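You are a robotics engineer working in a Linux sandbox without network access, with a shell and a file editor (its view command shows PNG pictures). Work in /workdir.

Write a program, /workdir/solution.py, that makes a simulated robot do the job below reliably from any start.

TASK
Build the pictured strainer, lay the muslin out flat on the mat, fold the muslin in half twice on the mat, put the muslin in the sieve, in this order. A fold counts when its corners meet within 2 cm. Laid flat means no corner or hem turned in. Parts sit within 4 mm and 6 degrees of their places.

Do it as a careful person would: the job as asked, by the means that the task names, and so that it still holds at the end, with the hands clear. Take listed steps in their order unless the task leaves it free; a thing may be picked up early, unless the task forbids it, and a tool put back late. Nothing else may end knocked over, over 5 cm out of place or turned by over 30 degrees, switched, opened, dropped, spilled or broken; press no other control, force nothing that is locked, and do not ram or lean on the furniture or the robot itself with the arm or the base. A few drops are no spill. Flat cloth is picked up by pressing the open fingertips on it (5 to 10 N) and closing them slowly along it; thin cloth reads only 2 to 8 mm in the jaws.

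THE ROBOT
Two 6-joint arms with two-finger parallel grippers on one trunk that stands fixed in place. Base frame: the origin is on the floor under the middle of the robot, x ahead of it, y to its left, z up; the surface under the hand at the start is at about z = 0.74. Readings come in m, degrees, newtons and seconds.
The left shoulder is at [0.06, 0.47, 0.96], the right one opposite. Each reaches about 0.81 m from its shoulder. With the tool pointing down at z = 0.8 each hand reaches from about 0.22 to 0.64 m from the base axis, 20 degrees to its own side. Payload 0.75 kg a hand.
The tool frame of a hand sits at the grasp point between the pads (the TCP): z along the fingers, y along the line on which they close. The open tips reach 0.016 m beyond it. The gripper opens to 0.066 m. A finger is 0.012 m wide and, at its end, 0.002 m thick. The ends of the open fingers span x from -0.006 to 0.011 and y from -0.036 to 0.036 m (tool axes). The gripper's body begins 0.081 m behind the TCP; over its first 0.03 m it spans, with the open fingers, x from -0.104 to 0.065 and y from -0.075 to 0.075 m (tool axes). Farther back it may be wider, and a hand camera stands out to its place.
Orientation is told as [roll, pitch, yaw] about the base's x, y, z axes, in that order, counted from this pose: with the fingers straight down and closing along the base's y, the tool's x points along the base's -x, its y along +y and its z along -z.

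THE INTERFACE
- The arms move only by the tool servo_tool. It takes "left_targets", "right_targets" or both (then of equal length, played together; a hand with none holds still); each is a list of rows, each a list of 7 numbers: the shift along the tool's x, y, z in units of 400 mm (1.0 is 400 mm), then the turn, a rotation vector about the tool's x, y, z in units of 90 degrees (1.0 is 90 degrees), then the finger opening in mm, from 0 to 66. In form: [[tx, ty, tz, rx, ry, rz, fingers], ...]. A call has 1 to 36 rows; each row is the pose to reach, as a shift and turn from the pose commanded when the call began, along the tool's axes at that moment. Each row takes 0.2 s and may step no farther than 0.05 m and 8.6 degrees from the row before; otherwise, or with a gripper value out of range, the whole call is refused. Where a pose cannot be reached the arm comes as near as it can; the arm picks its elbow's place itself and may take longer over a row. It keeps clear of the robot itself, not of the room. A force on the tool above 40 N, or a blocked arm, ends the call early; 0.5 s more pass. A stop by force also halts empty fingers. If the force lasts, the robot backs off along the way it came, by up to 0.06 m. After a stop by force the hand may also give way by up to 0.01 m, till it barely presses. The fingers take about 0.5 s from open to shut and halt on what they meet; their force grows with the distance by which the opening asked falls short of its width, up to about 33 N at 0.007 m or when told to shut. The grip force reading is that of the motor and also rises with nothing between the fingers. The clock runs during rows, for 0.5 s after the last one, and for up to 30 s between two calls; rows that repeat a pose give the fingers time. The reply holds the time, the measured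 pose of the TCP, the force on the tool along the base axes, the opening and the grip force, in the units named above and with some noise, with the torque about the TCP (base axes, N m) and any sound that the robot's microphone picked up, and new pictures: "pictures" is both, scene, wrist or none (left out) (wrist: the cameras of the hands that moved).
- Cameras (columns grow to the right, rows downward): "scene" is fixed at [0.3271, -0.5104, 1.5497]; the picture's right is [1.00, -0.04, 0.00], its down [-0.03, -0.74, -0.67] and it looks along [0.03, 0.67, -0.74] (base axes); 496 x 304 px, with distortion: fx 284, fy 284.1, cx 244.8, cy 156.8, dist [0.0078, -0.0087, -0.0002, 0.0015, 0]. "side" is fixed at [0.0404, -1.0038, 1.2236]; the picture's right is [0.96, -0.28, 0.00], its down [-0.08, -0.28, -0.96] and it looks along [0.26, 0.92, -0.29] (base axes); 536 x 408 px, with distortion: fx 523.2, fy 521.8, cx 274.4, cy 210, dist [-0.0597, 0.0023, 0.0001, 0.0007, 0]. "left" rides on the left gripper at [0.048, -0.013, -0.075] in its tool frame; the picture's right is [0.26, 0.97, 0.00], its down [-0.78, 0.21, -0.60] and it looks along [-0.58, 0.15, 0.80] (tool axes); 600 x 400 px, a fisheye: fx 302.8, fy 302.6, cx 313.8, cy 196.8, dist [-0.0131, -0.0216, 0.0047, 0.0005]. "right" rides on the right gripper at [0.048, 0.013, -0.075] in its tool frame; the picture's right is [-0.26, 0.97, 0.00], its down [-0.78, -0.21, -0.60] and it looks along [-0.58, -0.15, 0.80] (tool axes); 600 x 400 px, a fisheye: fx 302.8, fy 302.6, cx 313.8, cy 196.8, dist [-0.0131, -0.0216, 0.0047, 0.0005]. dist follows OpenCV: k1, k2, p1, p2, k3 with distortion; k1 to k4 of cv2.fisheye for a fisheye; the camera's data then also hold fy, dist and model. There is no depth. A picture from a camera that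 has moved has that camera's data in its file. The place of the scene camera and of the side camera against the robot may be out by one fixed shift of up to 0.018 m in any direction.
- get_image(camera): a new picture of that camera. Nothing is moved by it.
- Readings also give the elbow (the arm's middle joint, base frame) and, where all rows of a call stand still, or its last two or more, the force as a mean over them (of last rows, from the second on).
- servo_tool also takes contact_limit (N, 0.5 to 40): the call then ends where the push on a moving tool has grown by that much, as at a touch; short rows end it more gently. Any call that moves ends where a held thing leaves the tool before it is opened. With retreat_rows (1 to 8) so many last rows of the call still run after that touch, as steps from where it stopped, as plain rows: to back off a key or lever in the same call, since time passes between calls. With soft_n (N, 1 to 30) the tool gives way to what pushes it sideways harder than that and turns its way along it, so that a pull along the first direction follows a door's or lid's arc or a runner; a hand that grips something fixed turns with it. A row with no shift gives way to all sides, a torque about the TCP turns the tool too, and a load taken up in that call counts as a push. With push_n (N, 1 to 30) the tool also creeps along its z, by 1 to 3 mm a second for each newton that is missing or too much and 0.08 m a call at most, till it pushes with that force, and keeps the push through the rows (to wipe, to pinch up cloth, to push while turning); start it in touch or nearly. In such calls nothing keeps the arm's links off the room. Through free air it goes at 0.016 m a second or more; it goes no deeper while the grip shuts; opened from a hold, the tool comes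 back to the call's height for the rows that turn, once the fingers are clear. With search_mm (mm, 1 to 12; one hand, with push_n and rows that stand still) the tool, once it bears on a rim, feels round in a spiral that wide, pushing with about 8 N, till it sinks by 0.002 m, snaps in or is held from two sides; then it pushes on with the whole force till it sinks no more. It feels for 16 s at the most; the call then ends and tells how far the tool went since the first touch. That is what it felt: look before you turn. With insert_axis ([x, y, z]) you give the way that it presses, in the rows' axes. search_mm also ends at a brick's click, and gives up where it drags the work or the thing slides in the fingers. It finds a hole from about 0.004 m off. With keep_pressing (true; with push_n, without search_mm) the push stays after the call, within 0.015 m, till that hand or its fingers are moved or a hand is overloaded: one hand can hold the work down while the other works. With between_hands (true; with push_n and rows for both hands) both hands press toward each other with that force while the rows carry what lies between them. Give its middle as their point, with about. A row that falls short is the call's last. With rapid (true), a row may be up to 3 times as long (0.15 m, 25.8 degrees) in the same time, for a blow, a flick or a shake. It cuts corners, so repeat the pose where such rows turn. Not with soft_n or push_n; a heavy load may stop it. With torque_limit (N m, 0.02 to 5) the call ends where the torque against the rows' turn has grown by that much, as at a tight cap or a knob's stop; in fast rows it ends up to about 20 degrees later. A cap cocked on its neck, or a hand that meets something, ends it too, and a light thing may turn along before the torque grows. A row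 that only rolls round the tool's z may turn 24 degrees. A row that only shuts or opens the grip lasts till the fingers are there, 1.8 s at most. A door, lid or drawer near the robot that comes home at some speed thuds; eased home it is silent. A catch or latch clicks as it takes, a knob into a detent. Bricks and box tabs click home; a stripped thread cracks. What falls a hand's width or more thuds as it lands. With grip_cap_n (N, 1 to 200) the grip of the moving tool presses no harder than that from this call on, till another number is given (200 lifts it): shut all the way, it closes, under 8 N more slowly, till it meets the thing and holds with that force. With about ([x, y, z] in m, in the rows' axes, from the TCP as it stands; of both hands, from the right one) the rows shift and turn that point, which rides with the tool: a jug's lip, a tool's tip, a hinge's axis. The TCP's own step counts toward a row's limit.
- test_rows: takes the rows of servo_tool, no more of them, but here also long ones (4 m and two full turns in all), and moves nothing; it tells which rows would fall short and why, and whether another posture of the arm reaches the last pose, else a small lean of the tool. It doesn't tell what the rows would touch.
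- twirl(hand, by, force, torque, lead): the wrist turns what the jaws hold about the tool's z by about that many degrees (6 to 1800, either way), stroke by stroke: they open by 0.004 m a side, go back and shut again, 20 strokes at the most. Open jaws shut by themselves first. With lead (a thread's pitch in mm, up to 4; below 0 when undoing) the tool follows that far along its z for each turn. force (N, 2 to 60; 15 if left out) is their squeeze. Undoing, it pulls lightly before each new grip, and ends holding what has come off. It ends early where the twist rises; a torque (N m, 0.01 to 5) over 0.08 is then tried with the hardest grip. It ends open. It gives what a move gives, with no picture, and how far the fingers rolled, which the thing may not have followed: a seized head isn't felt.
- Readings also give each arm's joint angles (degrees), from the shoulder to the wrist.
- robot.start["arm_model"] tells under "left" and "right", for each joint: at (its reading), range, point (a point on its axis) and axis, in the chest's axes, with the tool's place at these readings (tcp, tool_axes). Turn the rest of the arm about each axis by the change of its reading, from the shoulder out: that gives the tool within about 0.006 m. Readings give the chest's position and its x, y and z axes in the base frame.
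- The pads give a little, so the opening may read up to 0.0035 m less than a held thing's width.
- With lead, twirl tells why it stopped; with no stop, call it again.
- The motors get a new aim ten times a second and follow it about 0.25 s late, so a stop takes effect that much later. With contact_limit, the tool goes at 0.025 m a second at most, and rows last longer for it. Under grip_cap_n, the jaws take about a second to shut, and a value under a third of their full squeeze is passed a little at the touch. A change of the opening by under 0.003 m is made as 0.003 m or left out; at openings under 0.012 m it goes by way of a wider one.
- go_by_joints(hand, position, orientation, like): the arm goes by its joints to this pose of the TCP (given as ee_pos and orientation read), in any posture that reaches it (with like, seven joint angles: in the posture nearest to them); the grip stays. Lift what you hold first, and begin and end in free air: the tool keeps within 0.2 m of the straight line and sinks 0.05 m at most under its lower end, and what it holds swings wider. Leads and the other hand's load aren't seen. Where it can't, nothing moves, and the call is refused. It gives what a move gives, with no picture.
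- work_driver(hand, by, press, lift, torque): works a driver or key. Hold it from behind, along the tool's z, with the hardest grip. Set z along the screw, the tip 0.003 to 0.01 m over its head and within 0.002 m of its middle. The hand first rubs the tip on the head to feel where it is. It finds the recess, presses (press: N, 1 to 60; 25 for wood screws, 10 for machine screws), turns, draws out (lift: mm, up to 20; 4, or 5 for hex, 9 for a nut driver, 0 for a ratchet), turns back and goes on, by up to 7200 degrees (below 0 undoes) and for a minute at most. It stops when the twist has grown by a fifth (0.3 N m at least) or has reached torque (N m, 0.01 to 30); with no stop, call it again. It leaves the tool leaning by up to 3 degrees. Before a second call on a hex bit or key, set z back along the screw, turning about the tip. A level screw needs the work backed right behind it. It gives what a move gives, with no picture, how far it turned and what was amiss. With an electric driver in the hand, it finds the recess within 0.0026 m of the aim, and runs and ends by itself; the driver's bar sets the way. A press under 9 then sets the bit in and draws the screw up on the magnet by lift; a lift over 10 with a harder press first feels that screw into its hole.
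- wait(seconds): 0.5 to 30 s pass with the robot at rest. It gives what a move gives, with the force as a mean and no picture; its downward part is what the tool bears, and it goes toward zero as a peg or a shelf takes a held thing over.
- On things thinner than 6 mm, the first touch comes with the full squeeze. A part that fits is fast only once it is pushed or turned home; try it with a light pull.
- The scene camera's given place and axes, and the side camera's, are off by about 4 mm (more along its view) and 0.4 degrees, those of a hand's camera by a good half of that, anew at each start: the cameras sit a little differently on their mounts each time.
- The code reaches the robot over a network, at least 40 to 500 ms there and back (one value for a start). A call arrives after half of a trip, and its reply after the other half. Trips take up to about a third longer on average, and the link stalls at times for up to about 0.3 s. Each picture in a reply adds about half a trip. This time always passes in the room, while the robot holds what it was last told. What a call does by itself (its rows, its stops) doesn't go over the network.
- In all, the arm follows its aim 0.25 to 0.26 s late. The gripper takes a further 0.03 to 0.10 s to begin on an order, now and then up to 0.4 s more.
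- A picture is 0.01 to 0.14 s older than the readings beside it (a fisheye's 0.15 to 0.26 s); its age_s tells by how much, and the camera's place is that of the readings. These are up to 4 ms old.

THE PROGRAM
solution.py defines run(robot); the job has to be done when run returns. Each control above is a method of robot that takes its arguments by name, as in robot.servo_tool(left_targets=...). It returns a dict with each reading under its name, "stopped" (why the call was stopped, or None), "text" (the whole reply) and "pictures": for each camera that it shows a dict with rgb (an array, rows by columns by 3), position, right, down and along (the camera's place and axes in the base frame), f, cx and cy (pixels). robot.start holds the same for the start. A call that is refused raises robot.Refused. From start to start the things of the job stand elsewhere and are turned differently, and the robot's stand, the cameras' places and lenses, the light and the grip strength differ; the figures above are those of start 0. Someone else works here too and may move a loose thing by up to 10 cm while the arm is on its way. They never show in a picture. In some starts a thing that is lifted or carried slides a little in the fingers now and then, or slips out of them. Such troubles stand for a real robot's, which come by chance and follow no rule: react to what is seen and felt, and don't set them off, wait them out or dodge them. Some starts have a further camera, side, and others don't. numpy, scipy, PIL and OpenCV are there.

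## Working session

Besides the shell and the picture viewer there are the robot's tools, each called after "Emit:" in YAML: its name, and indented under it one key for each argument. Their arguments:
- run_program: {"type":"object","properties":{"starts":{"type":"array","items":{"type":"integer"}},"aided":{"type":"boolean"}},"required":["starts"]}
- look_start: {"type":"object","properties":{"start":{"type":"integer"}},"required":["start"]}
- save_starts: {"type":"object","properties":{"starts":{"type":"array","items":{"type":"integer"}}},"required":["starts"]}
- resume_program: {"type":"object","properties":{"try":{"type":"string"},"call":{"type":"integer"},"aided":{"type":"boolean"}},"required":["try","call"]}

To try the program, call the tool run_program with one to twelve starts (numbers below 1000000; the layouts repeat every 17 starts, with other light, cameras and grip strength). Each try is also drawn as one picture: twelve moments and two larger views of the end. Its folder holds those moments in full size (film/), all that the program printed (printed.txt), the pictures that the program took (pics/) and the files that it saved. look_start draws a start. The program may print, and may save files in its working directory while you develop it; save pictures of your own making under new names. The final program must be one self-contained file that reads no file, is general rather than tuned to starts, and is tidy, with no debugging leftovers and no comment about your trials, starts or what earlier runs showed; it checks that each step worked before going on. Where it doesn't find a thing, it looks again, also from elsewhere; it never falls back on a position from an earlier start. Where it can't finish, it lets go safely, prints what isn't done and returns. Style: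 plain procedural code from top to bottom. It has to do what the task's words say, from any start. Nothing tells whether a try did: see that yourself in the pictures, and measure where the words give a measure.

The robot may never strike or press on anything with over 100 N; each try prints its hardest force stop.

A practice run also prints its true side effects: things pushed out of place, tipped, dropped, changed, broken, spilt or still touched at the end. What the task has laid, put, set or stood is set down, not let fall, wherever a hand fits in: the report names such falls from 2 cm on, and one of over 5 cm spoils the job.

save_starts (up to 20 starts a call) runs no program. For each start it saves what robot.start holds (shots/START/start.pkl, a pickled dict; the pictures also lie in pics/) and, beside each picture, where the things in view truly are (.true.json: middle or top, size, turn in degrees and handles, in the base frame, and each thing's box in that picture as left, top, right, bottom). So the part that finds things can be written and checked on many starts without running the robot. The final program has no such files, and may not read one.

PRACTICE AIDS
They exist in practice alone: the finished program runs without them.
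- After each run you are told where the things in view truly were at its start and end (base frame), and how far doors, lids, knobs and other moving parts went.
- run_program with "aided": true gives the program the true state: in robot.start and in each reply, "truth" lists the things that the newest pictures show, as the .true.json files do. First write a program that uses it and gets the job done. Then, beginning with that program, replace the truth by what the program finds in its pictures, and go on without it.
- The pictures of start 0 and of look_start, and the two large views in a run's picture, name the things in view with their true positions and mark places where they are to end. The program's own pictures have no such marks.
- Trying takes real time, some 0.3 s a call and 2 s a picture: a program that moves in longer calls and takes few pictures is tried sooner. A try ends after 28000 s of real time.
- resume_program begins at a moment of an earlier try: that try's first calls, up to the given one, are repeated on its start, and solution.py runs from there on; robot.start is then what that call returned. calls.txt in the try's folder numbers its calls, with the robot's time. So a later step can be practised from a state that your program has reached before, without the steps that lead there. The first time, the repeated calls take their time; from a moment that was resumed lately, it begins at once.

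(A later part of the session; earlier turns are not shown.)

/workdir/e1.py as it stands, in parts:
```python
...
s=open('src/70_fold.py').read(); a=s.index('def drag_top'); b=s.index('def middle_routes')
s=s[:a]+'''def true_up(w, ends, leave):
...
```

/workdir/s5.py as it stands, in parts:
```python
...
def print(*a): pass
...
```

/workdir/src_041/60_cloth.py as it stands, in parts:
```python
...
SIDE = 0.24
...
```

```bash
cd /workdir && for k in 51 52 53 54 55 56; do echo "== $k"; grep -E "FLAT|SIDE|F0|F1 (seen|dragged|trued|patted|pinched)|\] lower [0-9]|est-true|overhang|\] turn |F2 (lifted|released|dragged|trued|patted|laid|end|before)|zone|\] carry|in sieve|FOLDED|AGAIN|SERVED|GIVEUP|\] lifted" runs/041_start$k/log.txt | sed -n '/FLAT/,$p' | sed -e 's/| lower .*//' -e 's/\[(.left.*//' -e 's/\[(.right.*//' | cut -c1-130 | sed 's/^\[ *[0-9]* *\([0-9]*\)\.[0-9]\]/\1/'; done
```

```text
== 51
296 FLAT
296 SIDE 1
296 F0 upper z [5. 5.] lower z [1. 3.] hems 0.246 0.239 open 1.0
326 lifted [0.0023, 0.0084]
326 F1 pinched    127-142  3 lz  1 d191 |  128 156  3 lz  3 d201 
355 F1 seen         2  -3 10 lz 12 d  4 |  -45  19  5 lz  5 d 49 
355 AGAIN
380 lifted [0.0026, 0.0017]
422 lifted [0.0017, 0.0017]
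465 lifted [0.0017, 0.0029]
510 lifted [0.0017, 0.0017]
539 GIVEUP LATE
== 52
232 FLAT
232 SIDE 1
232 F0 upper z [9. 1.] lower z [1. 1.] hems 0.222 0.247 open 0.98
251 lifted [0.0019, 0.0022]
253 F1 pinched    123-136  8 lz  1 d184 |  135 132  1 lz  1 d189 
277 F1 seen       -30 -22 11 lz  5 d 38 |  -51   2  2 lz 10 d 52 
283 lower 0.2416 [0.1493 0.1261] 
283 lower est-true [array([ 0., -1.]), array([-1., -3.])]
296 F1 dragged     -1 -21 10 lz  4 d 22 |    3  -2  1 lz  1 d  4 
300 overhang right 6.3 2.6
300 overhang left 0.7 0.6
311 F1 dragged     12 -23 10 lz  3 d 27 |   -3  -7  2 lz  3 d  8 
315 overhang right 1.7 2.5
315 overhang left 10.2 -21.4
328 F1 dragged     -5   0 11 lz  2 d 10 |    7 -13  1 lz  7 d 16 
332 overhang right 9.0 -9.0
332 overhang left -0.2 0.5
332 F1 trued       -5   0 11 lz  2 d 10 |    7 -13  1 lz  7 d 16 
343 F1 dragged     -6   0 10 lz  2 d 10 |    9 -16  1 lz  6 d 19 
343 F1 patted      -6   0 10 lz  2 d 10 |    9 -16  1 lz  6 d 19 
349 F1 seen        -6   0 10 lz  2 d 10 |    9 -16  1 lz  6 d 19 
349 turn (-0.008, 0.027, 0.027, 0.0028) 0.6 -0.89 [0.7 0.7 0. ]
349 F2 before    L2  -4  -2  2 | U2   1  -6 10 | U1-232   5  1 | L1-247  -6  6 | spread 248 planar 248
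367 lifted [0.0019]
370 F2 lifted    L2  -4  -2  2 | U2   0  -7 11 | U1-173  -0 74 | L1-169  -8 67 | spread 187 planar 173
370 zone 322 0
384 F2 released  L2  -4  -2  1 | U2   2  -6  9 | U1 -11   5 12 | L1 -14  -2  7 | spread 17 planar 17
386 overhang left 0.8 -5.4
397 F2 dragged   L2  -4  -2  1 | U2   3  -6  8 | U1  -6   5 10 | L1  -7  -2  9 | spread 14 planar 14
401 overhang left 1.7 -7.4
413 F2 dragged   L2  -4  -2  1 | U2   6  -6  6 | U1   1   4 11 | L1   2  -6  9 | spread 12 planar 11
417 overhang left 3.8 -3.3
428 F2 dragged   L2  -4  -2  1 | U2   7  -5  4 | U1   7   3 11 | L1  11  -6  8 | spread 14 planar 12
432 overhang left 7.0 -2.0
432 F2 trued     L2  -4  -2  1 | U2   7  -5  4 | U1   7   3 11 | L1  11  -6  8 | spread 14 planar 12
443 F2 dragged   L2  -4  -2  1 | U2   7  -5  4 | U1   7   3 10 | L1  11  -6  8 | spread 14 planar 12
443 F2 patted    L2  -4  -2  1 | U2   7  -5  4 | U1   7   3 10 | L1  11  -6  8 | spread 14 planar 12
443 FOLDED
454 carry (-0.008, 0.038, 0.038, 0.0046) 0.0 [-3. 15.  2.] [ 0. -0. 38.]
473 lifted [0.0027]
476 F2 lifted    L2  -4  -3  4 | U2 -29 -47 79 | U1 -36 -41 96 | L1 -29 -47 96 | spread 107 planar 55
476 zone 322 204
489 overhang left 5.8 -3.4
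494 carry (-0.008, 0.046, 0.046, 0.0046) 0.0 [-2. 15.  0.] [ 0. -0. 38.]
514 lifted [0.0027]
516 F2 lifted    L2  -4  -4  6 | U2 -34 -45 83 | U1 -43 -39 98 | L1 -31 -45103 | spread 111 planar 58
516 zone 312 198
529 overhang left 12.2 4.3
540 F2 dragged   L2  -3  -3  1 | U2   7  -7  3 | U1   6   9 13 | L1  12   1  9 | spread 19 planar 16
544 overhang left 9.0 2.9
550 carry (-0.008, 0.05, 0.05, 0.0046) 0.0 [-2. 15.  2.] [ 0. -0. 38.]
569 lifted [0.0027]
572 F2 lifted    L2  -6  -4  8 | U2 -32 -51 78 | U1 -41 -46 97 | L1 -33 -49104 | spread 113 planar 61
572 zone 324 242
584 overhang left 19.3 15.5
596 F2 dragged   L2  -5  -3  1 | U2   6  -6  1 | U1   5   9 21 | L1   9  -1 14 | spread 24 planar 14
600 overhang left 9.1 -3.3
600 AGAIN
606 GIVEUP LATE
== 53
431 FLAT
431 SIDE -1
431 F0 upper z [4. 6.] lower z [1. 1.] hems 0.243 0.245 open 0.98
449 lifted [0.0018, 0.0016]
449 F1 pinched    159  74  4 lz  1 d175 |  187 -90  4 lz  1 d207 
471 F1 seen       -24  -6  3 lz  1 d 25 |  -19   4 10 lz 21 d 22 
477 lower 0.2353 [0.1253 0.1346] 
477 lower est-true [array([0., 1.]), array([ 4., -7.])]
490 F1 dragged      5  -5  3 lz  1 d  7 |   15  -5  9 lz  8 d 16 
494 overhang left 5.0 -5.0
494 overhang right 18.8 4.1
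508 F1 dragged      3  -7  3 lz  1 d  8 |   -1 -10 10 lz 13 d 10 
512 overhang left 4.7 -6.3
512 overhang right 3.0 5.9
512 F1 trued        3  -7  3 lz  1 d  8 |   -1 -10 10 lz 13 d 10 
523 F1 dragged      6  -8  5 lz  1 d 11 |    0 -11  8 lz  9 d 11 
523 F1 patted       6  -8  5 lz  1 d 11 |    0 -11  8 lz  9 d 11 
529 F1 seen         6  -8  5 lz  1 d 11 |    0 -11  8 lz  9 d 11 
529 turn (-0.008, 0.027, 0.027, 0.0028) 0.6 -0.8 [0.6 0.8 0. ]
529 F2 before    L2  -2  -6  1 | U2  -9   5  5 | U1-235   5  8 | L1-246   4  9 | spread 246 planar 246
546 lifted [0.0023]
549 F2 lifted    L2  -2  -6  1 | U2 -18   8  5 | U1-201  -3 68 | L1-202  -5 70 | spread 214 planar 203
549 zone 320 150
567 turn (-0.008, 0.033, 0.033, 0.0028) 0.6 -0.8 [0.6 0.8 0. ]
567 F2 before    L2  -2  -6  1 | U2 -18   8  5 | U1-243   6  6 | L1-245  -3  1 | spread 245 planar 245
585 lifted [0.0018]
588 F2 lifted    L2  -2  -6  1 | U2 -20   9  5 | U1-177  -1 80 | L1-245  -4  8 | spread 245 planar 245
588 zone 320 310
601 turn (-0.008, 0.036, 0.036, 0.0028) 0.6 -0.8 [0.6 0.8 0. ]
601 F2 before    L2  -2  -6  1 | U2 -20   9  5 | U1-248  -3  4 | L1-246  -2  3 | spread 248 planar 248
620 lifted [0.0023]
622 F2 lifted    L2  -1  -6  1 | U2 -23  10  5 | U1-158 -10 94 | L1-166 -15 83 | spread 185 planar 166
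622 zone 319 14
634 F2 released  L2  -1  -6  1 | U2 -17   8  3 | U1  11  -7  4 | L1  -6   1  2 | spread 31 planar 31
636 overhang left 12.2 -15.2
647 F2 dragged   L2  -1  -6  1 | U2 -20  14  1 | U1   6   6  3 | L1 -16  16  1 | spread 28 planar 28
651 overhang left 7.9 -3.8
651 F2 trued     L2  -1  -6  1 | U2 -20  14  1 | U1   6   6  3 | L1 -16  16  1 | spread 28 planar 28
662 F2 dragged   L2  -1  -6  1 | U2 -20  14  1 | U1   6   6  2 | L1 -16  19  1 | spread 28 planar 28
662 F2 patted    L2  -1  -6  1 | U2 -20  14  1 | U1   6   6  2 | L1 -16  19  1 | spread 28 planar 28
662 FOLDED
675 carry (-0.008, 0.038, 0.038, 0.0046) 0.0 [-10.   5. -84.] [  0.  -0. -52.]
691 lifted [0.0018]
694 F2 lifted    L2  -7 -11  4 | U2 -13  15  3 | U1 -36 -44 72 | L1 -47 -20 74 | spread 94 planar 63
694 zone 320 320
706 overhang left 8.7 -1.8
711 carry (-0.008, 0.046, 0.046, 0.0046) 0.0 [-15.   4. -88.] [  0.  -0. -52.]
727 lifted [0.0028]
730 F2 lifted    L2 -47 -54 77 | U2 -12  11 76 | U1   5  -2 77 | L1 -11  24 80 | spread 30 planar 30
730 zone 324 0
747 F2 laid      L2 283-155  3 | U2 -11  17  4 | U1   4  -7  1 | L1  -5  26  1 | spread 34 planar 34
761 F2 patted    L2 283-155  2 | U2  -9  20  1 | U1  17   2  1 | L1  -0  34  1 | spread 36 planar 36
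765 in sieve 0.69 0.0 178.6679 254.9597 9985
765 F2 end       L2 283-155  2 | U2  -9  20  1 | U1  17   2  1 | L1  -0  34  1 | spread 36 planar 36
765 SERVED
== 54
175 FLAT
175 SIDE -1
175 F0 upper z [1. 4.] lower z [1. 1.] hems 0.24 0.237 open 0.99
196 lifted [0.0018, 0.0018]
196 F1 pinched    148  96  1 lz  1 d176 |  152 -98  3 lz  1 d180 
219 F1 seen       -58 -12  2 lz  1 d 59 |  -34  16 14 lz 23 d 38 
224 lower 0.2265 [0.134  0.1382] 
224 lower est-true [array([-2.,  1.]), array([ 6., -8.])]
237 F1 dragged    -17 -13  2 lz  1 d 22 |   -0   6 11 lz 10 d  6 
242 overhang left -1.7 0.4
242 overhang right 5.2 25.5
254 F1 dragged     -3 -15  2 lz  1 d 16 |    4 -24 10 lz 15 d 25 
258 overhang left 4.3 -16.6
258 overhang right 5.0 18.6
270 F1 dragged     11 -17  1 lz  1 d 20 |    6 -39  6 lz 19 d 42 
274 overhang left 18.2 -10.0
274 overhang right 2.1 16.9
286 F1 dragged      1  -9  1 lz  1 d  9 |    9 -47  5 lz 18 d 49 
290 overhang left 6.2 -10.6
290 overhang right 2.2 17.6
305 F1 dragged      1  -9  1 lz  1 d  9 |   10 -49  4 lz 18 d 52 
310 overhang left 5.3 -11.6
310 overhang right 2.6 17.8
325 F1 dragged      1  -9  1 lz  1 d  9 |   13 -41 11 lz 18 d 43 
325 AGAIN
351 lifted [0.0022, 0.0063]
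395 lifted [0.0029, 0.0011]
435 lifted [0.0018, 0.0]
446 lifted [0.0019]
541 GIVEUP LATE
== 55
245 FLAT
245 SIDE -1
245 F0 upper z [ 5. 10.] lower z [7. 1.] hems 0.237 0.228 open 0.98
272 lifted [0.002, 0.0]
284 lifted [0.0018]
284 F1 pinched    171 111  5 lz  7 d204 |  148 -96  8 lz  1 d177 
309 F1 seen       -22   6  6 lz  1 d 24 |  -20  -7 12 lz  7 d 22 
315 lower 0.2345 [0.1316 0.1209] 
315 lower est-true [array([-1.,  1.]), array([ 2., -1.])]
330 F1 dragged     15  -1 12 lz  0 d 20 |    0  -6 12 lz  5 d  9 
335 overhang left 13.4 0.2
335 overhang right 0.2 -0.4
350 F1 dragged     11  -4 12 lz  0 d 17 |   13  -7 13 lz  3 d 18 
355 overhang left 12.8 -0.6
355 overhang right 13.4 -5.9
368 F1 dragged      6  -3 13 lz  1 d 14 |    1  -1 12 lz  4 d  8 
373 overhang left 6.0 -0.1
373 overhang right 1.1 -0.4
373 F1 trued        6  -3 13 lz  1 d 14 |    1  -1 12 lz  4 d  8 
388 F1 dragged     12  -6 10 lz  1 d 16 |    1  -2 10 lz  4 d  6 
388 F1 patted      12  -6 10 lz  1 d 16 |    1  -2 10 lz  4 d  6 
393 F1 seen        12  -6 10 lz  1 d 16 |    1  -2 10 lz  4 d  6 
393 turn (-0.008, 0.027, 0.027, 0.0028) 0.6 -0.87 [0.7 0.7 0. ]
393 F2 before    L2  -4  -6  1 | U2  -5  12 10 | U1-237   2 10 | L1-239   1  4 | spread 239 planar 239
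412 lifted [0.0015]
415 F2 lifted    L2  -4  -6  1 | U2  -7  12 10 | U1-156 -11 57 | L1-238   0  5 | spread 238 planar 238
415 zone 321 321
429 turn (-0.008, 0.033, 0.033, 0.0028) 0.6 -0.87 [0.7 0.7 0. ]
429 F2 before    L2  -4  -6  1 | U2  -7  12 10 | U1-236  -4 12 | L1-238   0  4 | spread 238 planar 238
447 lifted [0.002]
450 F2 lifted    L2  -3  -6  1 | U2  -7  13 10 | U1-159 -16 82 | L1-170  -2 55 | spread 180 planar 170
450 zone 318 127
465 turn (-0.008, 0.036, 0.036, 0.0028) 0.6 -0.87 [0.7 0.7 0. ]
465 F2 before    L2  -3  -6  1 | U2  -7  13 10 | U1-235  -0 15 | L1-240  -2  7 | spread 240 planar 240
483 lifted [0.0022]
486 F2 lifted    L2  -4  -7  1 | U2  -7  13 10 | U1-145  -7 65 | L1-184  -6 62 | spread 194 planar 184
486 zone 319 58
501 F2 released  L2  -3  -6  0 | U2  -4   9 12 | U1  -1  -3  9 | L1  -8   2 17 | spread 19 planar 12
503 overhang left 0.3 0.8
517 F2 dragged   L2  -4  -7  0 | U2  -2  10 11 | U1   0  -1  8 | L1  -2   4 18 | spread 19 planar 11
521 overhang left 3.4 -4.1
534 F2 dragged   L2  -3  -6  0 | U2  -2  10 10 | U1  -5  -1  7 | L1  -0   7 15 | spread 17 planar 11
538 overhang left 4.7 -5.1
552 F2 dragged   L2  -3  -6  0 | U2  -2  11  8 | U1  -5   1  6 | L1  -4  13 17 | spread 22 planar 14
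556 overhang left 4.8 -4.2
567 F2 dragged   L2  -3  -6  0 | U2  -0  11  6 | U1  -2   2  6 | L1  -0  14 18 | spread 23 planar 14
571 overhang left 8.5 -4.0
571 F2 trued     L2  -3  -6  0 | U2  -0  11  6 | U1  -2   2  6 | L1  -0  14 18 | spread 23 planar 14
584 F2 dragged   L2  -3  -5  0 | U2  -0  10  3 | U1  -2   3  4 | L1  -1  17 15 | spread 23 planar 17
584 F2 patted    L2  -3  -5  0 | U2  -0  10  3 | U1  -2   3  4 | L1  -1  17 15 | spread 23 planar 17
584 FOLDED
595 carry (-0.008, 0.038, 0.038, 0.0046) 17.0 [-21.   3. -81.] [   0.   -0. -112.]
612 lifted [0.0029]
616 F2 lifted    L2 -38 -46 72 | U2 -10  12 76 | U1  -7   8 75 | L1 -19  19 92 | spread 34 planar 27
616 zone 313 0
635 F2 laid      L2 213-143  0 | U2  -9  14  6 | U1 -12   7  6 | L1 -20  22 18 | spread 35 planar 30
650 F2 patted    L2 214-142  0 | U2  -9  15  4 | U1 -12   8  4 | L1 -20  24 12 | spread 33 planar 31
655 in sieve 0.65 0.0 173.2734 243.116 9964
655 F2 end       L2 214-142  0 | U2  -9  15  4 | U1 -12   8  4 | L1 -20  24 12 | spread 33 planar 31
655 SERVED
== 56
492 FLAT
492 SIDE -1
492 F0 upper z [12.  2.] lower z [7. 8.] hems 0.238 0.239 open 0.99
517 lifted [0.0019, 0.0017]
517 F1 pinched    130 131 10 lz  5 d185 |  142-147  3 lz  8 d204 
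540 F1 seen       -23 -17 12 lz  1 d 31 |  -48  13  7 lz  1 d 50 
546 lower 0.2402 [0.1288 0.1409] 
546 lower est-true [array([ 8., -4.]), array([-0.,  4.])]
559 F1 dragged      8 -17 13 lz  1 d 22 |   -2   8 13 lz  1 d 15 
564 overhang left 3.9 -15.8
564 overhang right 0.2 7.5
576 F1 dragged     23 -18 13 lz  1 d 32 |    8   6 10 lz  1 d 14 
581 overhang left 17.9 -16.6
581 overhang right 6.4 8.4
593 F1 dragged      3  -3 14 lz  1 d 14 |    9   0 10 lz  1 d 13 
596 overhang left 1.3 -0.6
596 overhang right 6.5 0.9
596 F1 trued        3  -3 14 lz  1 d 14 |    9   0 10 lz  1 d 13 
607 F1 dragged      3  -3 14 lz  1 d 14 |    8  -3  9 lz  1 d 12 
607 F1 patted       3  -3 14 lz  1 d 14 |    8  -3  9 lz  1 d 12 
615 F1 seen         3  -3 14 lz  1 d 14 |    8  -3  9 lz  1 d 12 
615 turn (-0.008, 0.027, 0.027, 0.0028) 0.6 -0.35 [0.6 0.8 0. ]
615 F2 before    L2  -0 -12  1 | U2  -3   2 14 | U1-240  15  9 | L1-243   7  1 | spread 243 planar 243
633 lifted [0.0023]
635 F2 lifted    L2  -0 -12  1 | U2  -9   4 13 | U1-157  13 71 | L1-207 -11 57 | spread 215 planar 208
635 zone 264 264
654 turn (-0.008, 0.033, 0.033, 0.0028) 0.6 -0.54 [0.6 0.8 0. ]
654 F2 before    L2  -0 -12  1 | U2 -10   3 13 | U1-242  11 13 | L1-241  -2  1 | spread 242 planar 242
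672 lifted [0.0025]
674 F2 lifted    L2   1 -12  1 | U2 -13   4 13 | U1-164  10 72 | L1-203 -13 58 | spread 211 planar 203
674 zone 320 230
688 turn (-0.008, 0.036, 0.036, 0.0028) 0.6 -0.54 [0.6 0.8 0. ]
688 F2 before    L2   1 -12  1 | U2 -13   4 13 | U1-232  10 17 | L1-240  -6  1 | spread 240 planar 240
706 lifted [0.0027]
709 F2 lifted    L2   2 -12  1 | U2 -14   4 13 | U1-148   7 82 | L1-192  -4 54 | spread 199 planar 192
709 zone 320 320
718 AGAIN
723 GIVEUP LATE
```

```bash
cd /workdir && cat > show.sh <<'E'
r=$1; shift; for k in "$@"; do echo "== $k"; grep -E "FLAT|SIDE|F0|F1 (seen|dragged|trued)|\] lower [0-9]|overhang|\] turn |F2 (lifted|released|dragged|laid|end|before)|zone|\] carry|in sieve|FOLDED|AGAIN|SERVED|GIVEUP|\] lifted" runs/${r}_start$k/log.txt | sed -n '/FLAT/,$p' | sed -e 's/| lower .*//' -e 's/\[(.left.*//' -e 's/\[(.right.*//' | cut -c1-130 | sed -e 's/^\[ *[0-9]* *\([0-9]*\)\.[0-9]\]/\1/' -e 's/  */ /g'; done
E
bash show.sh 041 57 58 59 60 61 62
```

```text
== 57
160 FLAT
160 SIDE 1
160 F0 upper z [7. 6.] lower z [1. 1.] hems 0.235 0.24 open 0.97
180 lifted [0.0016, 0.008]
203 F1 seen -30 -18 10 lz 1 d 36 | -46 16 10 lz 3 d 49 
209 lower 0.2358 [0.1387 0.133 ] 
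221 F1 dragged 6 -18 10 lz 1 d 21 | -2 13 8 lz 1 d 15 
225 overhang right 0.5 11.9
225 overhang left 11.0 -19.2
237 F1 dragged -3 -7 10 lz 1 d 12 | 12 4 6 lz 2 d 14 
240 overhang right 11.2 5.2
240 overhang left 4.9 -11.0
252 F1 dragged -11 -2 11 lz 1 d 15 | 7 -3 8 lz 3 d 9 
256 overhang right 5.6 -2.9
256 overhang left 0.9 -0.7
256 F1 trued -11 -2 11 lz 1 d 15 | 7 -3 8 lz 3 d 9 
267 F1 dragged -8 0 9 lz 1 d 11 | 8 -3 6 lz 3 d 9 
273 F1 seen -8 0 9 lz 1 d 11 | 8 -3 6 lz 3 d 9 
273 turn (-0.008, 0.027, 0.027, 0.0028) 0.6 -0.89 [0.7 0.7 0. ]
273 F2 before L2 -2 2 1 | U2 0 -8 9 | U1-236 -1 6 | L1-238 -9 3 | spread 239 planar 239
291 lifted [0.0016]
294 F2 lifted L2 -2 2 1 | U2 -0 -8 10 | U1-172 -1 67 | L1-175 -11 67 | spread 188 planar 176
294 zone 319 0
307 F2 released L2 -2 2 1 | U2 1 -7 8 | U1 -10 3 4 | L1 -15 -4 7 | spread 17 planar 16
309 overhang left 3.0 -6.0
321 F2 dragged L2 -2 2 1 | U2 5 -8 8 | U1 -6 2 4 | L1 -5 -6 6 | spread 16 planar 15
325 overhang left 5.6 -10.3
336 F2 dragged L2 -2 2 1 | U2 5 -8 8 | U1 -6 4 3 | L1 -9 4 6 | spread 18 planar 18
340 overhang left 5.5 -10.4
351 F2 dragged L2 -2 2 1 | U2 5 -8 8 | U1 -6 4 3 | L1 -9 4 5 | spread 18 planar 18
351 FOLDED
362 carry (-0.008, 0.038, 0.038, 0.0046) 0.0 [-6. 10. 2.] [ 0. -0. -31.]
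383 lifted [0.0028]
386 F2 lifted L2 -9 -6 1 | U2 -32 -47 73 | U1 -45 -32 90 | L1 -45 -34 95 | spread 110 planar 57
386 zone 323 239
398 overhang left 6.1 -33.1
398 AGAIN
428 lifted [0.004]
471 lifted [0.0028]
513 lifted [0.0032]
535 GIVEUP LATE
== 58
== 59
350 FLAT
350 SIDE 1
350 F0 upper z [7. 8.] lower z [19. 1.] hems 0.24 0.23 open 1.0
374 lifted [0.0067, 0.0017]
398 F1 seen -37 13 14 lz 1 d 42 | -18 -6 12 lz 17 d 19 
404 lower 0.2327 [0.1322 0.1348] 
417 F1 dragged 6 12 20 lz 0 d 24 | 15 -7 9 lz 10 d 17 
421 overhang right 16.1 -4.2
421 overhang left 9.0 9.8
433 F1 dragged 2 -3 19 lz 0 d 19 | 5 -8 15 lz 12 d 10 
436 overhang right 6.9 -6.0
436 overhang left 3.7 1.0
436 F1 trued 2 -3 19 lz 0 d 19 | 5 -8 15 lz 12 d 10 
448 F1 dragged 1 -5 10 lz 1 d 10 | 4 -7 11 lz 7 d 9 
454 F1 seen 1 -5 10 lz 1 d 10 | 4 -7 11 lz 7 d 9 
454 turn (-0.008, 0.027, 0.027, 0.0028) 0.6 -0.88 [0.6 0.8 0. ]
454 F2 before L2 0 -2 1 | U2 -5 1 10 | U1-235 0 11 | L1-243 -3 7 | spread 243 planar 243
472 lifted [0.002]
475 F2 lifted L2 1 -2 1 | U2 -4 0 10 | U1-181 -3 71 | L1-193 -13 64 | spread 203 planar 193
475 zone 321 0
488 F2 released L2 1 -2 1 | U2 -1 0 4 | U1 -8 -4 4 | L1 -14 -11 9 | spread 20 planar 18
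490 overhang left 2.3 -3.5
502 F2 dragged L2 1 -2 1 | U2 -1 1 3 | U1 -2 -3 4 | L1 -2 -10 6 | spread 12 planar 11
506 overhang left 2.4 -2.4
518 F2 dragged L2 1 -2 1 | U2 -1 1 4 | U1 5 -4 1 | L1 5 -10 4 | spread 12 planar 12
522 overhang left 7.1 -4.7
533 F2 dragged L2 1 -2 1 | U2 -1 1 4 | U1 5 -4 1 | L1 5 -10 4 | spread 12 planar 12
533 FOLDED
546 carry (-0.008, 0.038, 0.038, 0.0046) 0.0 [-6. 4. 8.] [ 0. -0. 30.]
566 lifted [0.0034]
569 F2 lifted L2 -46 -53 73 | U2 -1 1 85 | U1 5 -4 77 | L1 7 -6 94 | spread 23 planar 10
569 zone 319 0
587 F2 laid L2 253 76 6 | U2 5 5 14 | U1 11 0 5 | L1 13 -1 20 | spread 19 planar 13
604 in sieve 0.61 0.0 120.6885 246.7218 10097
604 F2 end L2 259 78 4 | U2 0 4 8 | U1 9 -0 1 | L1 9 -0 10 | spread 12 planar 10
604 SERVED
== 60
419 FLAT
419 SIDE -1
419 F0 upper z [4. 5.] lower z [4. 5.] hems 0.242 0.239 open 0.99
437 lifted [0.0016, 0.0027]
462 F1 seen -19 1 9 lz 8 d 19 | -41 -10 18 lz 6 d 44 
468 lower 0.2362 [0.1334 0.1151] 
480 F1 dragged 15 -7 5 lz 8 d 17 | -20 -8 17 lz 6 d 24 
484 overhang left 13.2 -4.4
484 overhang right -1.7 0.9
494 F1 dragged 6 -2 7 lz 7 d 6 | -11 -12 20 lz 5 d 22 
499 overhang left 4.1 0.3
499 overhang right -0.7 1.0
512 F1 dragged 7 2 9 lz 6 d 8 | -1 -16 21 lz 1 d 26 
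516 overhang left 7.5 3.8
516 overhang right 8.8 -21.3
530 F1 dragged 23 -17 6 lz 8 d 29 | -18 3 18 lz 5 d 22 
534 overhang left 20.6 -14.0
534 overhang right -1.3 -0.4
546 F1 dragged 7 -6 6 lz 8 d 9 | -16 -4 18 lz 5 d 21 
549 overhang left 6.2 -2.5
549 overhang right -0.6 -0.2
549 F1 trued 7 -6 6 lz 8 d 9 | -16 -4 18 lz 5 d 21 
560 F1 dragged 11 -7 5 lz 7 d 13 | -14 0 16 lz 5 d 18 
565 F1 seen 11 -7 5 lz 7 d 13 | -14 0 16 lz 5 d 18 
565 turn (-0.008, 0.027, 0.027, 0.0028) 0.4 -0.57 [0.7 0.7 0. ]
565 F2 before L2 -3 -11 7 | U2 -5 11 5 | U1-244 -11 16 | L1-243 3 5 | spread 245 planar 245
581 lifted [0.0018]
584 F2 lifted L2 -3 -11 7 | U2 -5 11 5 | U1-165 -20 76 | L1-183 1 66 | spread 192 planar 183
584 zone 318 0
596 F2 released L2 -1 -9 6 | U2 -4 10 6 | U1 5 -12 1 | L1 -15 3 10 | spread 26 planar 24
598 overhang left 1.9 -5.3
608 F2 dragged L2 -1 -9 5 | U2 -3 10 6 | U1 9 -12 1 | L1 -5 2 12 | spread 25 planar 25
612 overhang left 6.5 -15.7
623 F2 dragged L2 -0 -9 4 | U2 -3 10 4 | U1 6 -2 1 | L1 -12 19 6 | spread 27 planar 27
626 overhang left 4.7 -5.7
636 F2 dragged L2 -0 -9 3 | U2 -3 10 4 | U1 6 2 1 | L1 -13 20 6 | spread 27 planar 26
636 FOLDED
646 carry (-0.008, 0.038, 0.038, 0.0046) 0.0 [-29. 9. -96.] [ 0. -0. -137.]
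661 lifted [0.0032]
665 F2 lifted L2 -48 -53 81 | U2 -3 2 76 | U1 6 -4 81 | L1 -16 20 89 | spread 33 planar 32
665 zone 319 0
682 F2 laid L2 178-124 19 | U2 -9 -6 22 | U1 -1 4 16 | L1 -28 2 28 | spread 30 planar 28
702 in sieve 0.67 0.0 152.0255 253.4486 9747
702 F2 end L2 180-110 5 | U2 -6 -2 6 | U1 -6 3 4 | L1 -32 -3 10 | spread 32 planar 32
702 SERVED
719 F2 dragged L2 180-110 5 | U2 -6 -2 6 | U1 -6 3 4 | L1 -32 -3 10 | spread 32 planar 32
735 F2 dragged L2 180-110 5 | U2 -6 -2 6 | U1 -6 3 4 | L1 -32 -3 10 | spread 32 planar 32
== 61
465 FLAT
465 SIDE 1
465 F0 upper z [1. 4.] lower z [7. 1.] hems 0.243 0.232 open 0.99
490 lifted [0.0016, 0.0019]
515 F1 seen -48 13 4 lz 1 d 50 | -21 -11 3 lz 11 d 25 
521 lower 0.2375 [0.1305 0.1372] 
535 F1 dragged -1 9 8 lz 1 d 12 | 13 -12 5 lz 9 d 19 
539 overhang right 12.8 -10.6
539 overhang left 2.7 9.9
552 F1 dragged 9 -2 6 lz 1 d 10 | 2 -4 6 lz 7 d 4 
556 overhang right 1.0 1.7
556 overhang left 11.4 2.1
570 F1 dragged -2 -2 7 lz 1 d 7 | 1 -4 7 lz 8 d 5 
574 overhang right 0.4 2.2
574 overhang left 2.1 3.6
574 F1 trued -2 -2 7 lz 1 d 7 | 1 -4 7 lz 8 d 5 
586 F1 dragged -1 -2 6 lz 1 d 5 | 1 -4 7 lz 7 d 4 
592 F1 seen -1 -2 6 lz 1 d 5 | 1 -4 7 lz 7 d 4 
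592 turn (-0.008, 0.027, 0.027, 0.0028) 0.6 -0.86 [0.6 0.8 0. ]
592 F2 before L2 0 -3 1 | U2 -2 -0 6 | U1-238 2 7 | L1-242 1 7 | spread 242 planar 242
612 lifted [0.0016]
615 F2 lifted L2 0 -3 1 | U2 -2 1 6 | U1-186 -2 67 | L1-188 -6 67 | spread 200 planar 188
615 zone 321 0
630 F2 released L2 2 -3 1 | U2 -2 2 1 | U1 4 -8 6 | L1 -13 -1 6 | spread 18 planar 18
632 overhang left 7.1 -4.1
644 F2 dragged L2 2 -3 1 | U2 -2 2 1 | U1 4 -10 5 | L1 -13 -3 6 | spread 18 planar 18
644 FOLDED
658 carry (-0.008, 0.038, 0.038, 0.0046) 0.0 [-7. 14. 6.] [ 0. -0. 47.]
679 lifted [0.0029]
683 F2 lifted L2 -3 -10 8 | U2 -47 -38 71 | U1 -42 -45 94 | L1 -51 -34 79 | spread 106 planar 62
683 zone 319 307
697 overhang left 5.1 -16.8
710 F2 dragged L2 -2 -8 1 | U2 -7 -3 2 | U1 4 5 16 | L1 -17 11 2 | spread 26 planar 22
714 overhang left 3.6 -3.6
720 carry (-0.008, 0.046, 0.046, 0.0046) 0.0 [ -3. -11. 11.] [ 0. -0. 48.]
741 lifted [0.003]
744 F2 lifted L2 -54 -63 71 | U2 1 -1 80 | U1 5 -2102 | L1 -13 15 82 | spread 32 planar 25
744 zone 320 0
764 F2 laid L2 276 70 6 | U2 1 5 6 | U1 3 9 16 | L1 -16 -5 1 | spread 28 planar 24
783 in sieve 0.65 0.0 112.2945 254.9851 10389
783 F2 end L2 277 70 1 | U2 1 6 1 | U1 5 10 8 | L1 -18 -7 1 | spread 29 planar 28
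783 SERVED
== 62
189 FLAT
189 SIDE 1
189 F0 upper z [9. 4.] lower z [4. 1.] hems 0.245 0.24 open 0.98
215 lifted [0.0018, 0.0021]
239 F1 seen -24 -20 11 lz 1 d 33 | -43 16 11 lz 12 d 46 
245 lower 0.2385 [0.1487 0.1184] 
259 F1 dragged -10 -18 10 lz 1 d 22 | 17 6 4 lz 1 d 18 
263 overhang right 16.8 14.2
263 overhang left -0.6 -2.5
275 F1 dragged 5 -19 9 lz 1 d 21 | 4 -7 6 lz 7 d 8 
279 overhang right 5.0 2.1
279 overhang left 1.0 -5.7
293 F1 dragged 18 -20 8 lz 1 d 28 | 5 -5 6 lz 6 d 7 
297 overhang right 4.8 2.2
297 overhang left 12.3 -20.8
311 F1 dragged -2 -1 8 lz 1 d 7 | 6 -3 6 lz 7 d 7 
315 overhang right 6.2 1.2
315 overhang left -1.1 -1.5
315 F1 trued -2 -1 8 lz 1 d 7 | 6 -3 6 lz 7 d 7 
326 F1 dragged -3 -1 8 lz 1 d 8 | 5 -3 7 lz 6 d 6 
333 F1 seen -3 -1 8 lz 1 d 8 | 5 -3 7 lz 6 d 6 
333 turn (-0.008, 0.027, 0.027, 0.0028) 0.5 -0.74 [0.7 0.7 0. ]
333 F2 before L2 -1 -2 1 | U2 -1 -4 8 | U1-242 2 7 | L1-244 -4 6 | spread 244 planar 244
352 lifted [0.0028]
355 F2 lifted L2 -1 -2 1 | U2 -3 -2 8 | U1-151 -17 73 | L1-164 -15 74 | spread 180 planar 165
355 zone 320 0
369 F2 released L2 -1 -2 1 | U2 -3 -0 2 | U1 23 -14 1 | L1 -0 1 1 | spread 29 planar 29
371 overhang left 22.3 -19.2
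383 F2 dragged L2 -1 -2 1 | U2 -3 -0 4 | U1 12 -0 1 | L1 -17 17 1 | spread 34 planar 34
387 overhang left 10.9 -8.7
398 F2 dragged L2 -1 -2 1 | U2 -3 -0 4 | U1 13 -1 1 | L1 -17 18 1 | spread 36 planar 36
398 FOLDED
409 carry (-0.008, 0.038, 0.038, 0.0046) 0.0 [-6. 0. -2.] [ 0. -0. -34.]
429 lifted [0.0023]
432 F2 lifted L2 -6 -9 1 | U2 -3 -1 9 | U1 -34 -44 80 | L1 -49 -15 72 | spread 96 planar 55
432 zone 324 250
449 overhang left 12.9 -2.6
461 F2 dragged L2 -6 -9 1 | U2 -2 1 3 | U1 16 13 -1 | L1 -22 21 0 | spread 38 planar 38
465 overhang left 13.7 -2.0
476 F2 dragged L2 -6 -9 1 | U2 -2 1 3 | U1 16 13 -1 | L1 -22 21 0 | spread 39 planar 39
480 overhang left 13.7 -0.9
486 AGAIN
507 lifted [0.0016]
530 GIVEUP LATE
```

```bash
cd /workdir && cat > k1.py <<'E'
"""corner scoops and end scoops: geometry against which layers came up"""
import re,glob,sys,numpy as np
num=lambda s:[float(x) for x in re.findall(r'-?\d+\.?\d*(?:e-?\d+)?',s)]
def f2(l): return np.array([num(p.split(None,1)[1] if False else re.sub(r'.*[LU][12]','',p)) for p in l.split('|')[:4]])
kind=sys.argv[1]
for d in sorted(glob.glob('runs/03[5-9]_*')+glob.glob('runs/04*')):
    try:L=open(d+'/log.txt').read().split('\n')
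    except: continue
    last=None;on=False
    for i,l in enumerate(L):
        t=l.split('] ',1)[-1]
        if t.startswith(kind+' ('): on=True;pr=sh=None;pre=last
        if t.startswith('F2 before'): pre=f2(t)
        if t.startswith('pressed') and on: pr=t
        if t.startswith('shut') and on: sh=t
        if t.startswith('F2 '):
            last=f2(t)
            if t.startswith('F2 lifted') and on and pr:
                on=False;p=num(pr);s=num(sh);z=last[:,2]+np.r_[0,0,0,0]
                yaw=np.radians(p[-1]);lean=np.array(p[-3:-1]);tilt=lean@[np.cos(yaw),np.sin(yaw)];pitch=lean@[-np.sin(yaw),np.cos(yaw)]
                up=''.join('#' if v>40 else '.' for v in z)
                print(d[5:8],d[-2:],up,'tab %2.0f low %.1f'%(p[1]*1e3,p[3]*1e3),'tilt %3.0f pitch %3.0f yaw %4.0f'%(tilt,pitch,p[-1]),'pz %4.1f sz %4.1f op %.1f'%(p[6],s[3],s[0]*1e3),'L2z %2.0f'%pre[0,2],' '.join('(%3.0f%4.0f%3.0f)'%tuple(v) for v in (pre[1:] if kind=='carry' else pre[2:]-pre[3]*[1,1,0])), '' if kind=='carry' else 'lifted d (%3.0f%4.0f)'%tuple((last[2]-last[3])[:2]))
E
python3 k1.py carry; echo; python3 k1.py turn
```

```text
Traceback (most recent call last):
  File "/workdir/k1.py", line 13, in <module>
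    if t.startswith('F2 before'): pre=f2(t)
                                      ~~^^^
  File "/workdir/k1.py", line 4, in f2
    def f2(l): return np.array([num(p.split(None,1)[1] if False else re.sub(r'.*[LU][12]','',p)) for p in l.split('|')[:4]])
                      ~~~~~~~~^^^^^^^^^^^^^^^^^^^^^^^^^^^^^^^^^^^^^^^^^^^^^^^^^^^^^^^^^^^^^^^^^^^^^^^^^^^^^^^^^^^^^^^^^^^^^^
ValueError: setting an array element with a sequence. The requested array has an inhomogeneous shape after 1 dimensions. The detected shape was (4,) + inhomogeneous part.
Traceback (most recent call last):
  File "/workdir/k1.py", line 13, in <module>
    if t.startswith('F2 before'): pre=f2(t)
                                      ~~^^^
  File "/workdir/k1.py", line 4, in f2
    def f2(l): return np.array([num(p.split(None,1)[1] if False else re.sub(r'.*[LU][12]','',p)) for p in l.split('|')[:4]])
                      ~~~~~~~~^^^^^^^^^^^^^^^^^^^^^^^^^^^^^^^^^^^^^^^^^^^^^^^^^^^^^^^^^^^^^^^^^^^^^^^^^^^^^^^^^^^^^^^^^^^^^^
ValueError: setting an array element with a sequence. The requested array has an inhomogeneous shape after 1 dimensions. The detected shape was (4,) + inhomogeneous part.
```

```bash
cd /workdir && python3 - <<'E'
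s=open('k1.py').read()
s=s.replace("def f2(l): return np.array([num(p.split(None,1)[1] if False else re.sub(r'.*[LU][12]','',p)) for p in l.split('|')[:4]])","def f2(l):\n    out=[]\n    for p in l.split('|')[:4]:\n        p=re.sub(r'.*[LU][12]','',p);out.append([float(p[:4]),float(p[4:8]),float(p[8:11])])\n    return np.array(out)")
s=s.replace("glob.glob('runs/03[5-9]_*')","glob.glob('runs/03[8-9]_*')")
open('k1.py','w').write(s)
E
python3 k1.py carry; echo; python3 k1.py turn
```

```text
Traceback (most recent call last):
  File "/workdir/k1.py", line 17, in <module>
    if t.startswith('F2 before'): pre=f2(t)
                                      ~~^^^
  File "/workdir/k1.py", line 7, in f2
    p=re.sub(r'.*[LU][12]','',p);out.append([float(p[:4]),float(p[4:8]),float(p[8:11])])
                                             ~~~~~^^^^^^^
ValueError: could not convert string to float: ' spr'
Traceback (most recent call last):
  File "/workdir/k1.py", line 17, in <module>
    if t.startswith('F2 before'): pre=f2(t)
                                      ~~^^^
  File "/workdir/k1.py", line 7, in f2
    p=re.sub(r'.*[LU][12]','',p);out.append([float(p[:4]),float(p[4:8]),float(p[8:11])])
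                                             ~~~~~^^^^^^^
ValueError: could not convert string to float: ' spr'
```

```bash
cd /workdir && sed -i "s/glob.glob('runs\/03\[8-9\]_\*')/glob.glob('runs\/039_*')/" k1.py; python3 k1.py carry; echo; python3 k1.py turn
```

```text
Traceback (most recent call last):
  File "/workdir/k1.py", line 17, in <module>
    if t.startswith('F2 before'): pre=f2(t)
                                      ~~^^^
  File "/workdir/k1.py", line 7, in f2
    p=re.sub(r'.*[LU][12]','',p);out.append([float(p[:4]),float(p[4:8]),float(p[8:11])])
                                             ~~~~~^^^^^^^
ValueError: could not convert string to float: ' spr'
Traceback (most recent call last):
  File "/workdir/k1.py", line 17, in <module>
    if t.startswith('F2 before'): pre=f2(t)
                                      ~~^^^
  File "/workdir/k1.py", line 7, in f2
    p=re.sub(r'.*[LU][12]','',p);out.append([float(p[:4]),float(p[4:8]),float(p[8:11])])
                                             ~~~~~^^^^^^^
ValueError: could not convert string to float: ' spr'
```

```bash
cd /workdir && grep -h "F2 " runs/039_start26/log.txt | head -4;  grep -h "F2 " runs/040_start34/log.txt | head -3; grep -hE "\] (carry|turn) " runs/039_start26/log.txt runs/040_start34/log.txt; sed -i "s/glob.glob('runs\/039_\*')+//" k1.py; python3 k1.py carry; echo; python3 k1.py turn
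```

```text
[173 567.4] F2 before    U2 -18  -8 12 | U1-236   3 13 | L1-241   5  8 | spread 241 planar 241
[179 587.4] F2 pinched   U2 -23  -6 13 | U1-211 -19 48 | L1-209 -17 41 | spread 216 planar 212
[180 590.2] F2 lifted    U2 -23  -6 13 | U1-175 -17 78 | L1-175 -14 70 | spread 191 planar 176
[182 595.7] F2 down      U2 -21  -4 13 | U1 -38 -18 28 | L1 -42 -18 22 | spread 49 planar 46
[135 394.4] F2 before    L2   3  -6  2 | U2  -9  -0 18 | U1-243  10  7 | L1-241  11  2 | spread 243 planar 243
[141 411.4] F2 pinched   L2   3  -6  2 | U2 -11   8 17 | U1-220   9 39 | L1-228   7 35 | spread 230 planar 228
[142 414.2] F2 lifted    L2   3  -6  2 | U2 -11   8 17 | U1-166   7 79 | L1-175   5 77 | spread 191 planar 175
[130 427.6] turn ('left', (-0.007, 0.021, 0.021), 0.5, np.float64(-0.45), array([ -6.,   1., 114.])) ('right', (-0.007, 0.021, 0.021), 0.25, np.float64(0.6), array([15., -2., 69.]))
[173 567.4] turn ('left', (-0.008, 0.036, 0.036), 0.5, np.float64(0.46), array([  3., -21.,  25.]))
[135 394.4] turn left (-0.008, 0.024, 0.024, 0.0033) 0.0 0.6 [0.6 0.8 0. ]
[166 472.3] carry (-0.008, 0.036, 0.036, 0.005) 0.0 [-6. -1.  8.]
040 34 #### tab 36 low 5.0 tilt  -6 pitch  -0 yaw    8 pz  2.1 sz  1.5 op 2.9 L2z  1 ( -4   8  9) (  1   6  9) (-15   8  9) 
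040 36 #### tab 36 low 5.0 tilt  -7 pitch   0 yaw    3 pz -4.0 sz -4.5 op 3.3 L2z  1 (  2  11 12) (  5   2 16) (-18  14  8) 
040 39 #### tab 36 low 5.0 tilt  -7 pitch  -0 yaw   -1 pz  2.4 sz  1.5 op 2.3 L2z 10 (-11  14  3) (-16  -1 11) (-41  10 14) 
040 40 ..## tab 36 low 5.0 tilt  -7 pitch -15 yaw  -86 pz  2.8 sz  2.3 op 2.4 L2z  1 ( -0   7  1) (  2   5 12) ( -5  13  5) 
040 42 #### tab 36 low 5.0 tilt  -7 pitch  -5 yaw  -83 pz  1.3 sz  0.7 op 3.1 L2z  5 ( -2  10  2) ( -8   5  3) (-23   6  9) 
040 43 #### tab 36 low 5.0 tilt  -6 pitch  15 yaw   -9 pz  1.4 sz  0.8 op 3.5 L2z  2 ( -3   7  6) (  6  -2  3) (-16  -1  7) 
040 50 .### tab 36 low 5.0 tilt  -6 pitch  -0 yaw    5 pz  1.4 sz  1.2 op 2.2 L2z  1 ( -0   6  5) ( -2   9  6) (-22  10 17) 
040 50 #### tab 50 low 6.0 tilt  -2 pitch   0 yaw   -0 pz -0.3 sz  0.7 op 3.2 L2z  1 ( -3  -1 13) ( -3   5 23) (-31  10 22) 
041 52 .### tab 38 low 4.6 tilt  -2 pitch  15 yaw    2 pz -0.2 sz  0.2 op 2.7 L2z  1 (  7  -5  4) (  7   3 10) ( 11  -6  8) 
041 52 .### tab 46 low 4.6 tilt  -2 pitch  15 yaw    0 pz -0.6 sz -0.2 op 2.7 L2z  2 (  4 -10  8) (  3   5 18) ( 10  -4 15) 
041 52 .### tab 50 low 4.6 tilt  -1 pitch  15 yaw    2 pz -1.3 sz  0.1 op 2.7 L2z  1 (  7  -7  3) (  6   9 13) ( 12   1  9) 
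041 53 ..## tab 38 low 4.6 tilt  -6 pitch  -9 yaw  -84 pz  0.7 sz  1.2 op 1.8 L2z  1 (-20  14  1) (  6   6  2) (-16  19  1) 
041 53 #### tab 46 low 4.6 tilt  -5 pitch -15 yaw  -88 pz  0.5 sz  1.2 op 2.8 L2z  2 ( -4  22  3) (  9  10  1) (-12  29  3) 
041 55 #### tab 38 low 4.6 tilt  -6 pitch -20 yaw  -81 pz -0.7 sz -0.5 op 2.9 L2z  0 ( -0  10  3) ( -2   3  4) ( -1  17 15) 
041 57 .### tab 38 low 4.6 tilt  -6 pitch  10 yaw    2 pz -1.3 sz  0.9 op 3.2 L2z  1 (  5  -8  8) ( -6   4  3) ( -9   4  5) 
041 59 #### tab 38 low 4.6 tilt  -5 pitch   5 yaw    8 pz  0.6 sz  0.5 op 3.6 L2z  1 ( -1   1  4) (  5  -4  1) (  5 -10  4) 
041 60 #### tab 38 low 4.6 tilt  -6 pitch -30 yaw  -96 pz  1.9 sz  1.5 op 3.3 L2z  3 ( -3  10  4) (  6   2  1) (-13  20  6) 
041 61 .### tab 38 low 4.6 tilt  -5 pitch  15 yaw    6 pz  0.7 sz  0.5 op 2.9 L2z  1 ( -2   2  1) (  4 -10  5) (-13  -3  6) 
041 61 #### tab 46 low 4.6 tilt  -5 pitch -10 yaw   11 pz  1.5 sz  0.9 op 3.0 L2z  1 ( -7  -3  2) (  4   5 16) (-17  11  2) 
041 62 ..## tab 38 low 4.6 tilt  -6 pitch  -0 yaw   -2 pz  1.2 sz  1.7 op 2.5 L2z  1 ( -3  -0  4) ( 13  -1  1) (-17  18  1) 

041 52 ..## tab 27 low 2.8 tilt   4 pitch   0 yaw  -46 pz -0.4 sz  0.0 op 8.1 L2z  2 ( 15  11  1) (  0   0  6) lifted d ( -4   8)
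041 53 ..## tab 27 low 2.8 tilt   4 pitch -11 yaw  -38 pz  0.2 sz  3.9 op 3.0 L2z  1 ( 11   1  8) (  0   0  9) lifted d (  1   2)
041 53 ..#. tab 33 low 2.8 tilt   4 pitch -10 yaw  -38 pz  0.2 sz  0.8 op 1.8 L2z  1 (  2   9  6) (  0   0  1) lifted d ( 68   3)
041 53 ..## tab 36 low 2.8 tilt   4 pitch -10 yaw  -38 pz  0.1 sz  0.4 op 2.3 L2z  1 ( -2  -1  4) (  0   0  3) lifted d (  8   5)
041 55 ..#. tab 27 low 2.8 tilt   5 pitch  -5 yaw  -43 pz -0.4 sz -0.4 op 1.5 L2z  1 (  2   1 10) (  0   0  4) lifted d ( 82 -11)
041 55 ..## tab 33 low 2.8 tilt   3 pitch  -5 yaw  -43 pz -0.4 sz -0.3 op 2.0 L2z  1 (  2  -4 12) (  0   0  4) lifted d ( 11 -14)
041 55 ..## tab 36 low 2.8 tilt   3 pitch  -5 yaw  -43 pz -0.4 sz -0.9 op 2.2 L2z  1 (  5   2 15) (  0   0  7) lifted d ( 39  -1)
041 56 ..## tab 27 low 2.8 tilt   5 pitch -25 yaw  -37 pz  1.2 sz  1.1 op 2.5 L2z  1 (  3   8  9) (  0   0  1) lifted d ( 50  24)
041 56 ..## tab 33 low 2.8 tilt   3 pitch -20 yaw  -36 pz  1.3 sz  1.0 op 3.4 L2z  1 ( -1  13 13) (  0   0  1) lifted d ( 39  23)
041 56 ..## tab 36 low 2.8 tilt   3 pitch -20 yaw  -36 pz  1.2 sz  0.9 op 2.7 L2z  1 (  8  16 17) (  0   0  1) lifted d ( 44  11)
041 57 ..## tab 27 low 2.8 tilt   4 pitch  -0 yaw  -42 pz  1.0 sz  7.1 op 1.8 L2z  1 (  2   8  6) (  0   0  3) lifted d (  3  10)
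041 59 ..## tab 27 low 2.8 tilt   5 pitch   0 yaw  -40 pz  1.2 sz  1.2 op 2.0 L2z  1 (  8   3 11) (  0   0  7) lifted d ( 12  10)
041 60 ..## tab 27 low 2.8 tilt   4 pitch  -6 yaw  -47 pz  1.1 sz  2.3 op 5.6 L2z  7 ( -1 -14 16) (  0   0  5) lifted d ( 18 -21)
041 61 ..## tab 27 low 2.8 tilt   4 pitch  -5 yaw  -39 pz  1.0 sz  0.7 op 1.6 L2z  1 (  4   1  7) (  0   0  7) lifted d (  2   4)
041 62 ..## tab 27 low 2.8 tilt   4 pitch   0 yaw  -48 pz  0.9 sz  0.5 op 3.2 L2z  1 (  2   6  7) (  0   0  6) lifted d ( 13  -2)
```

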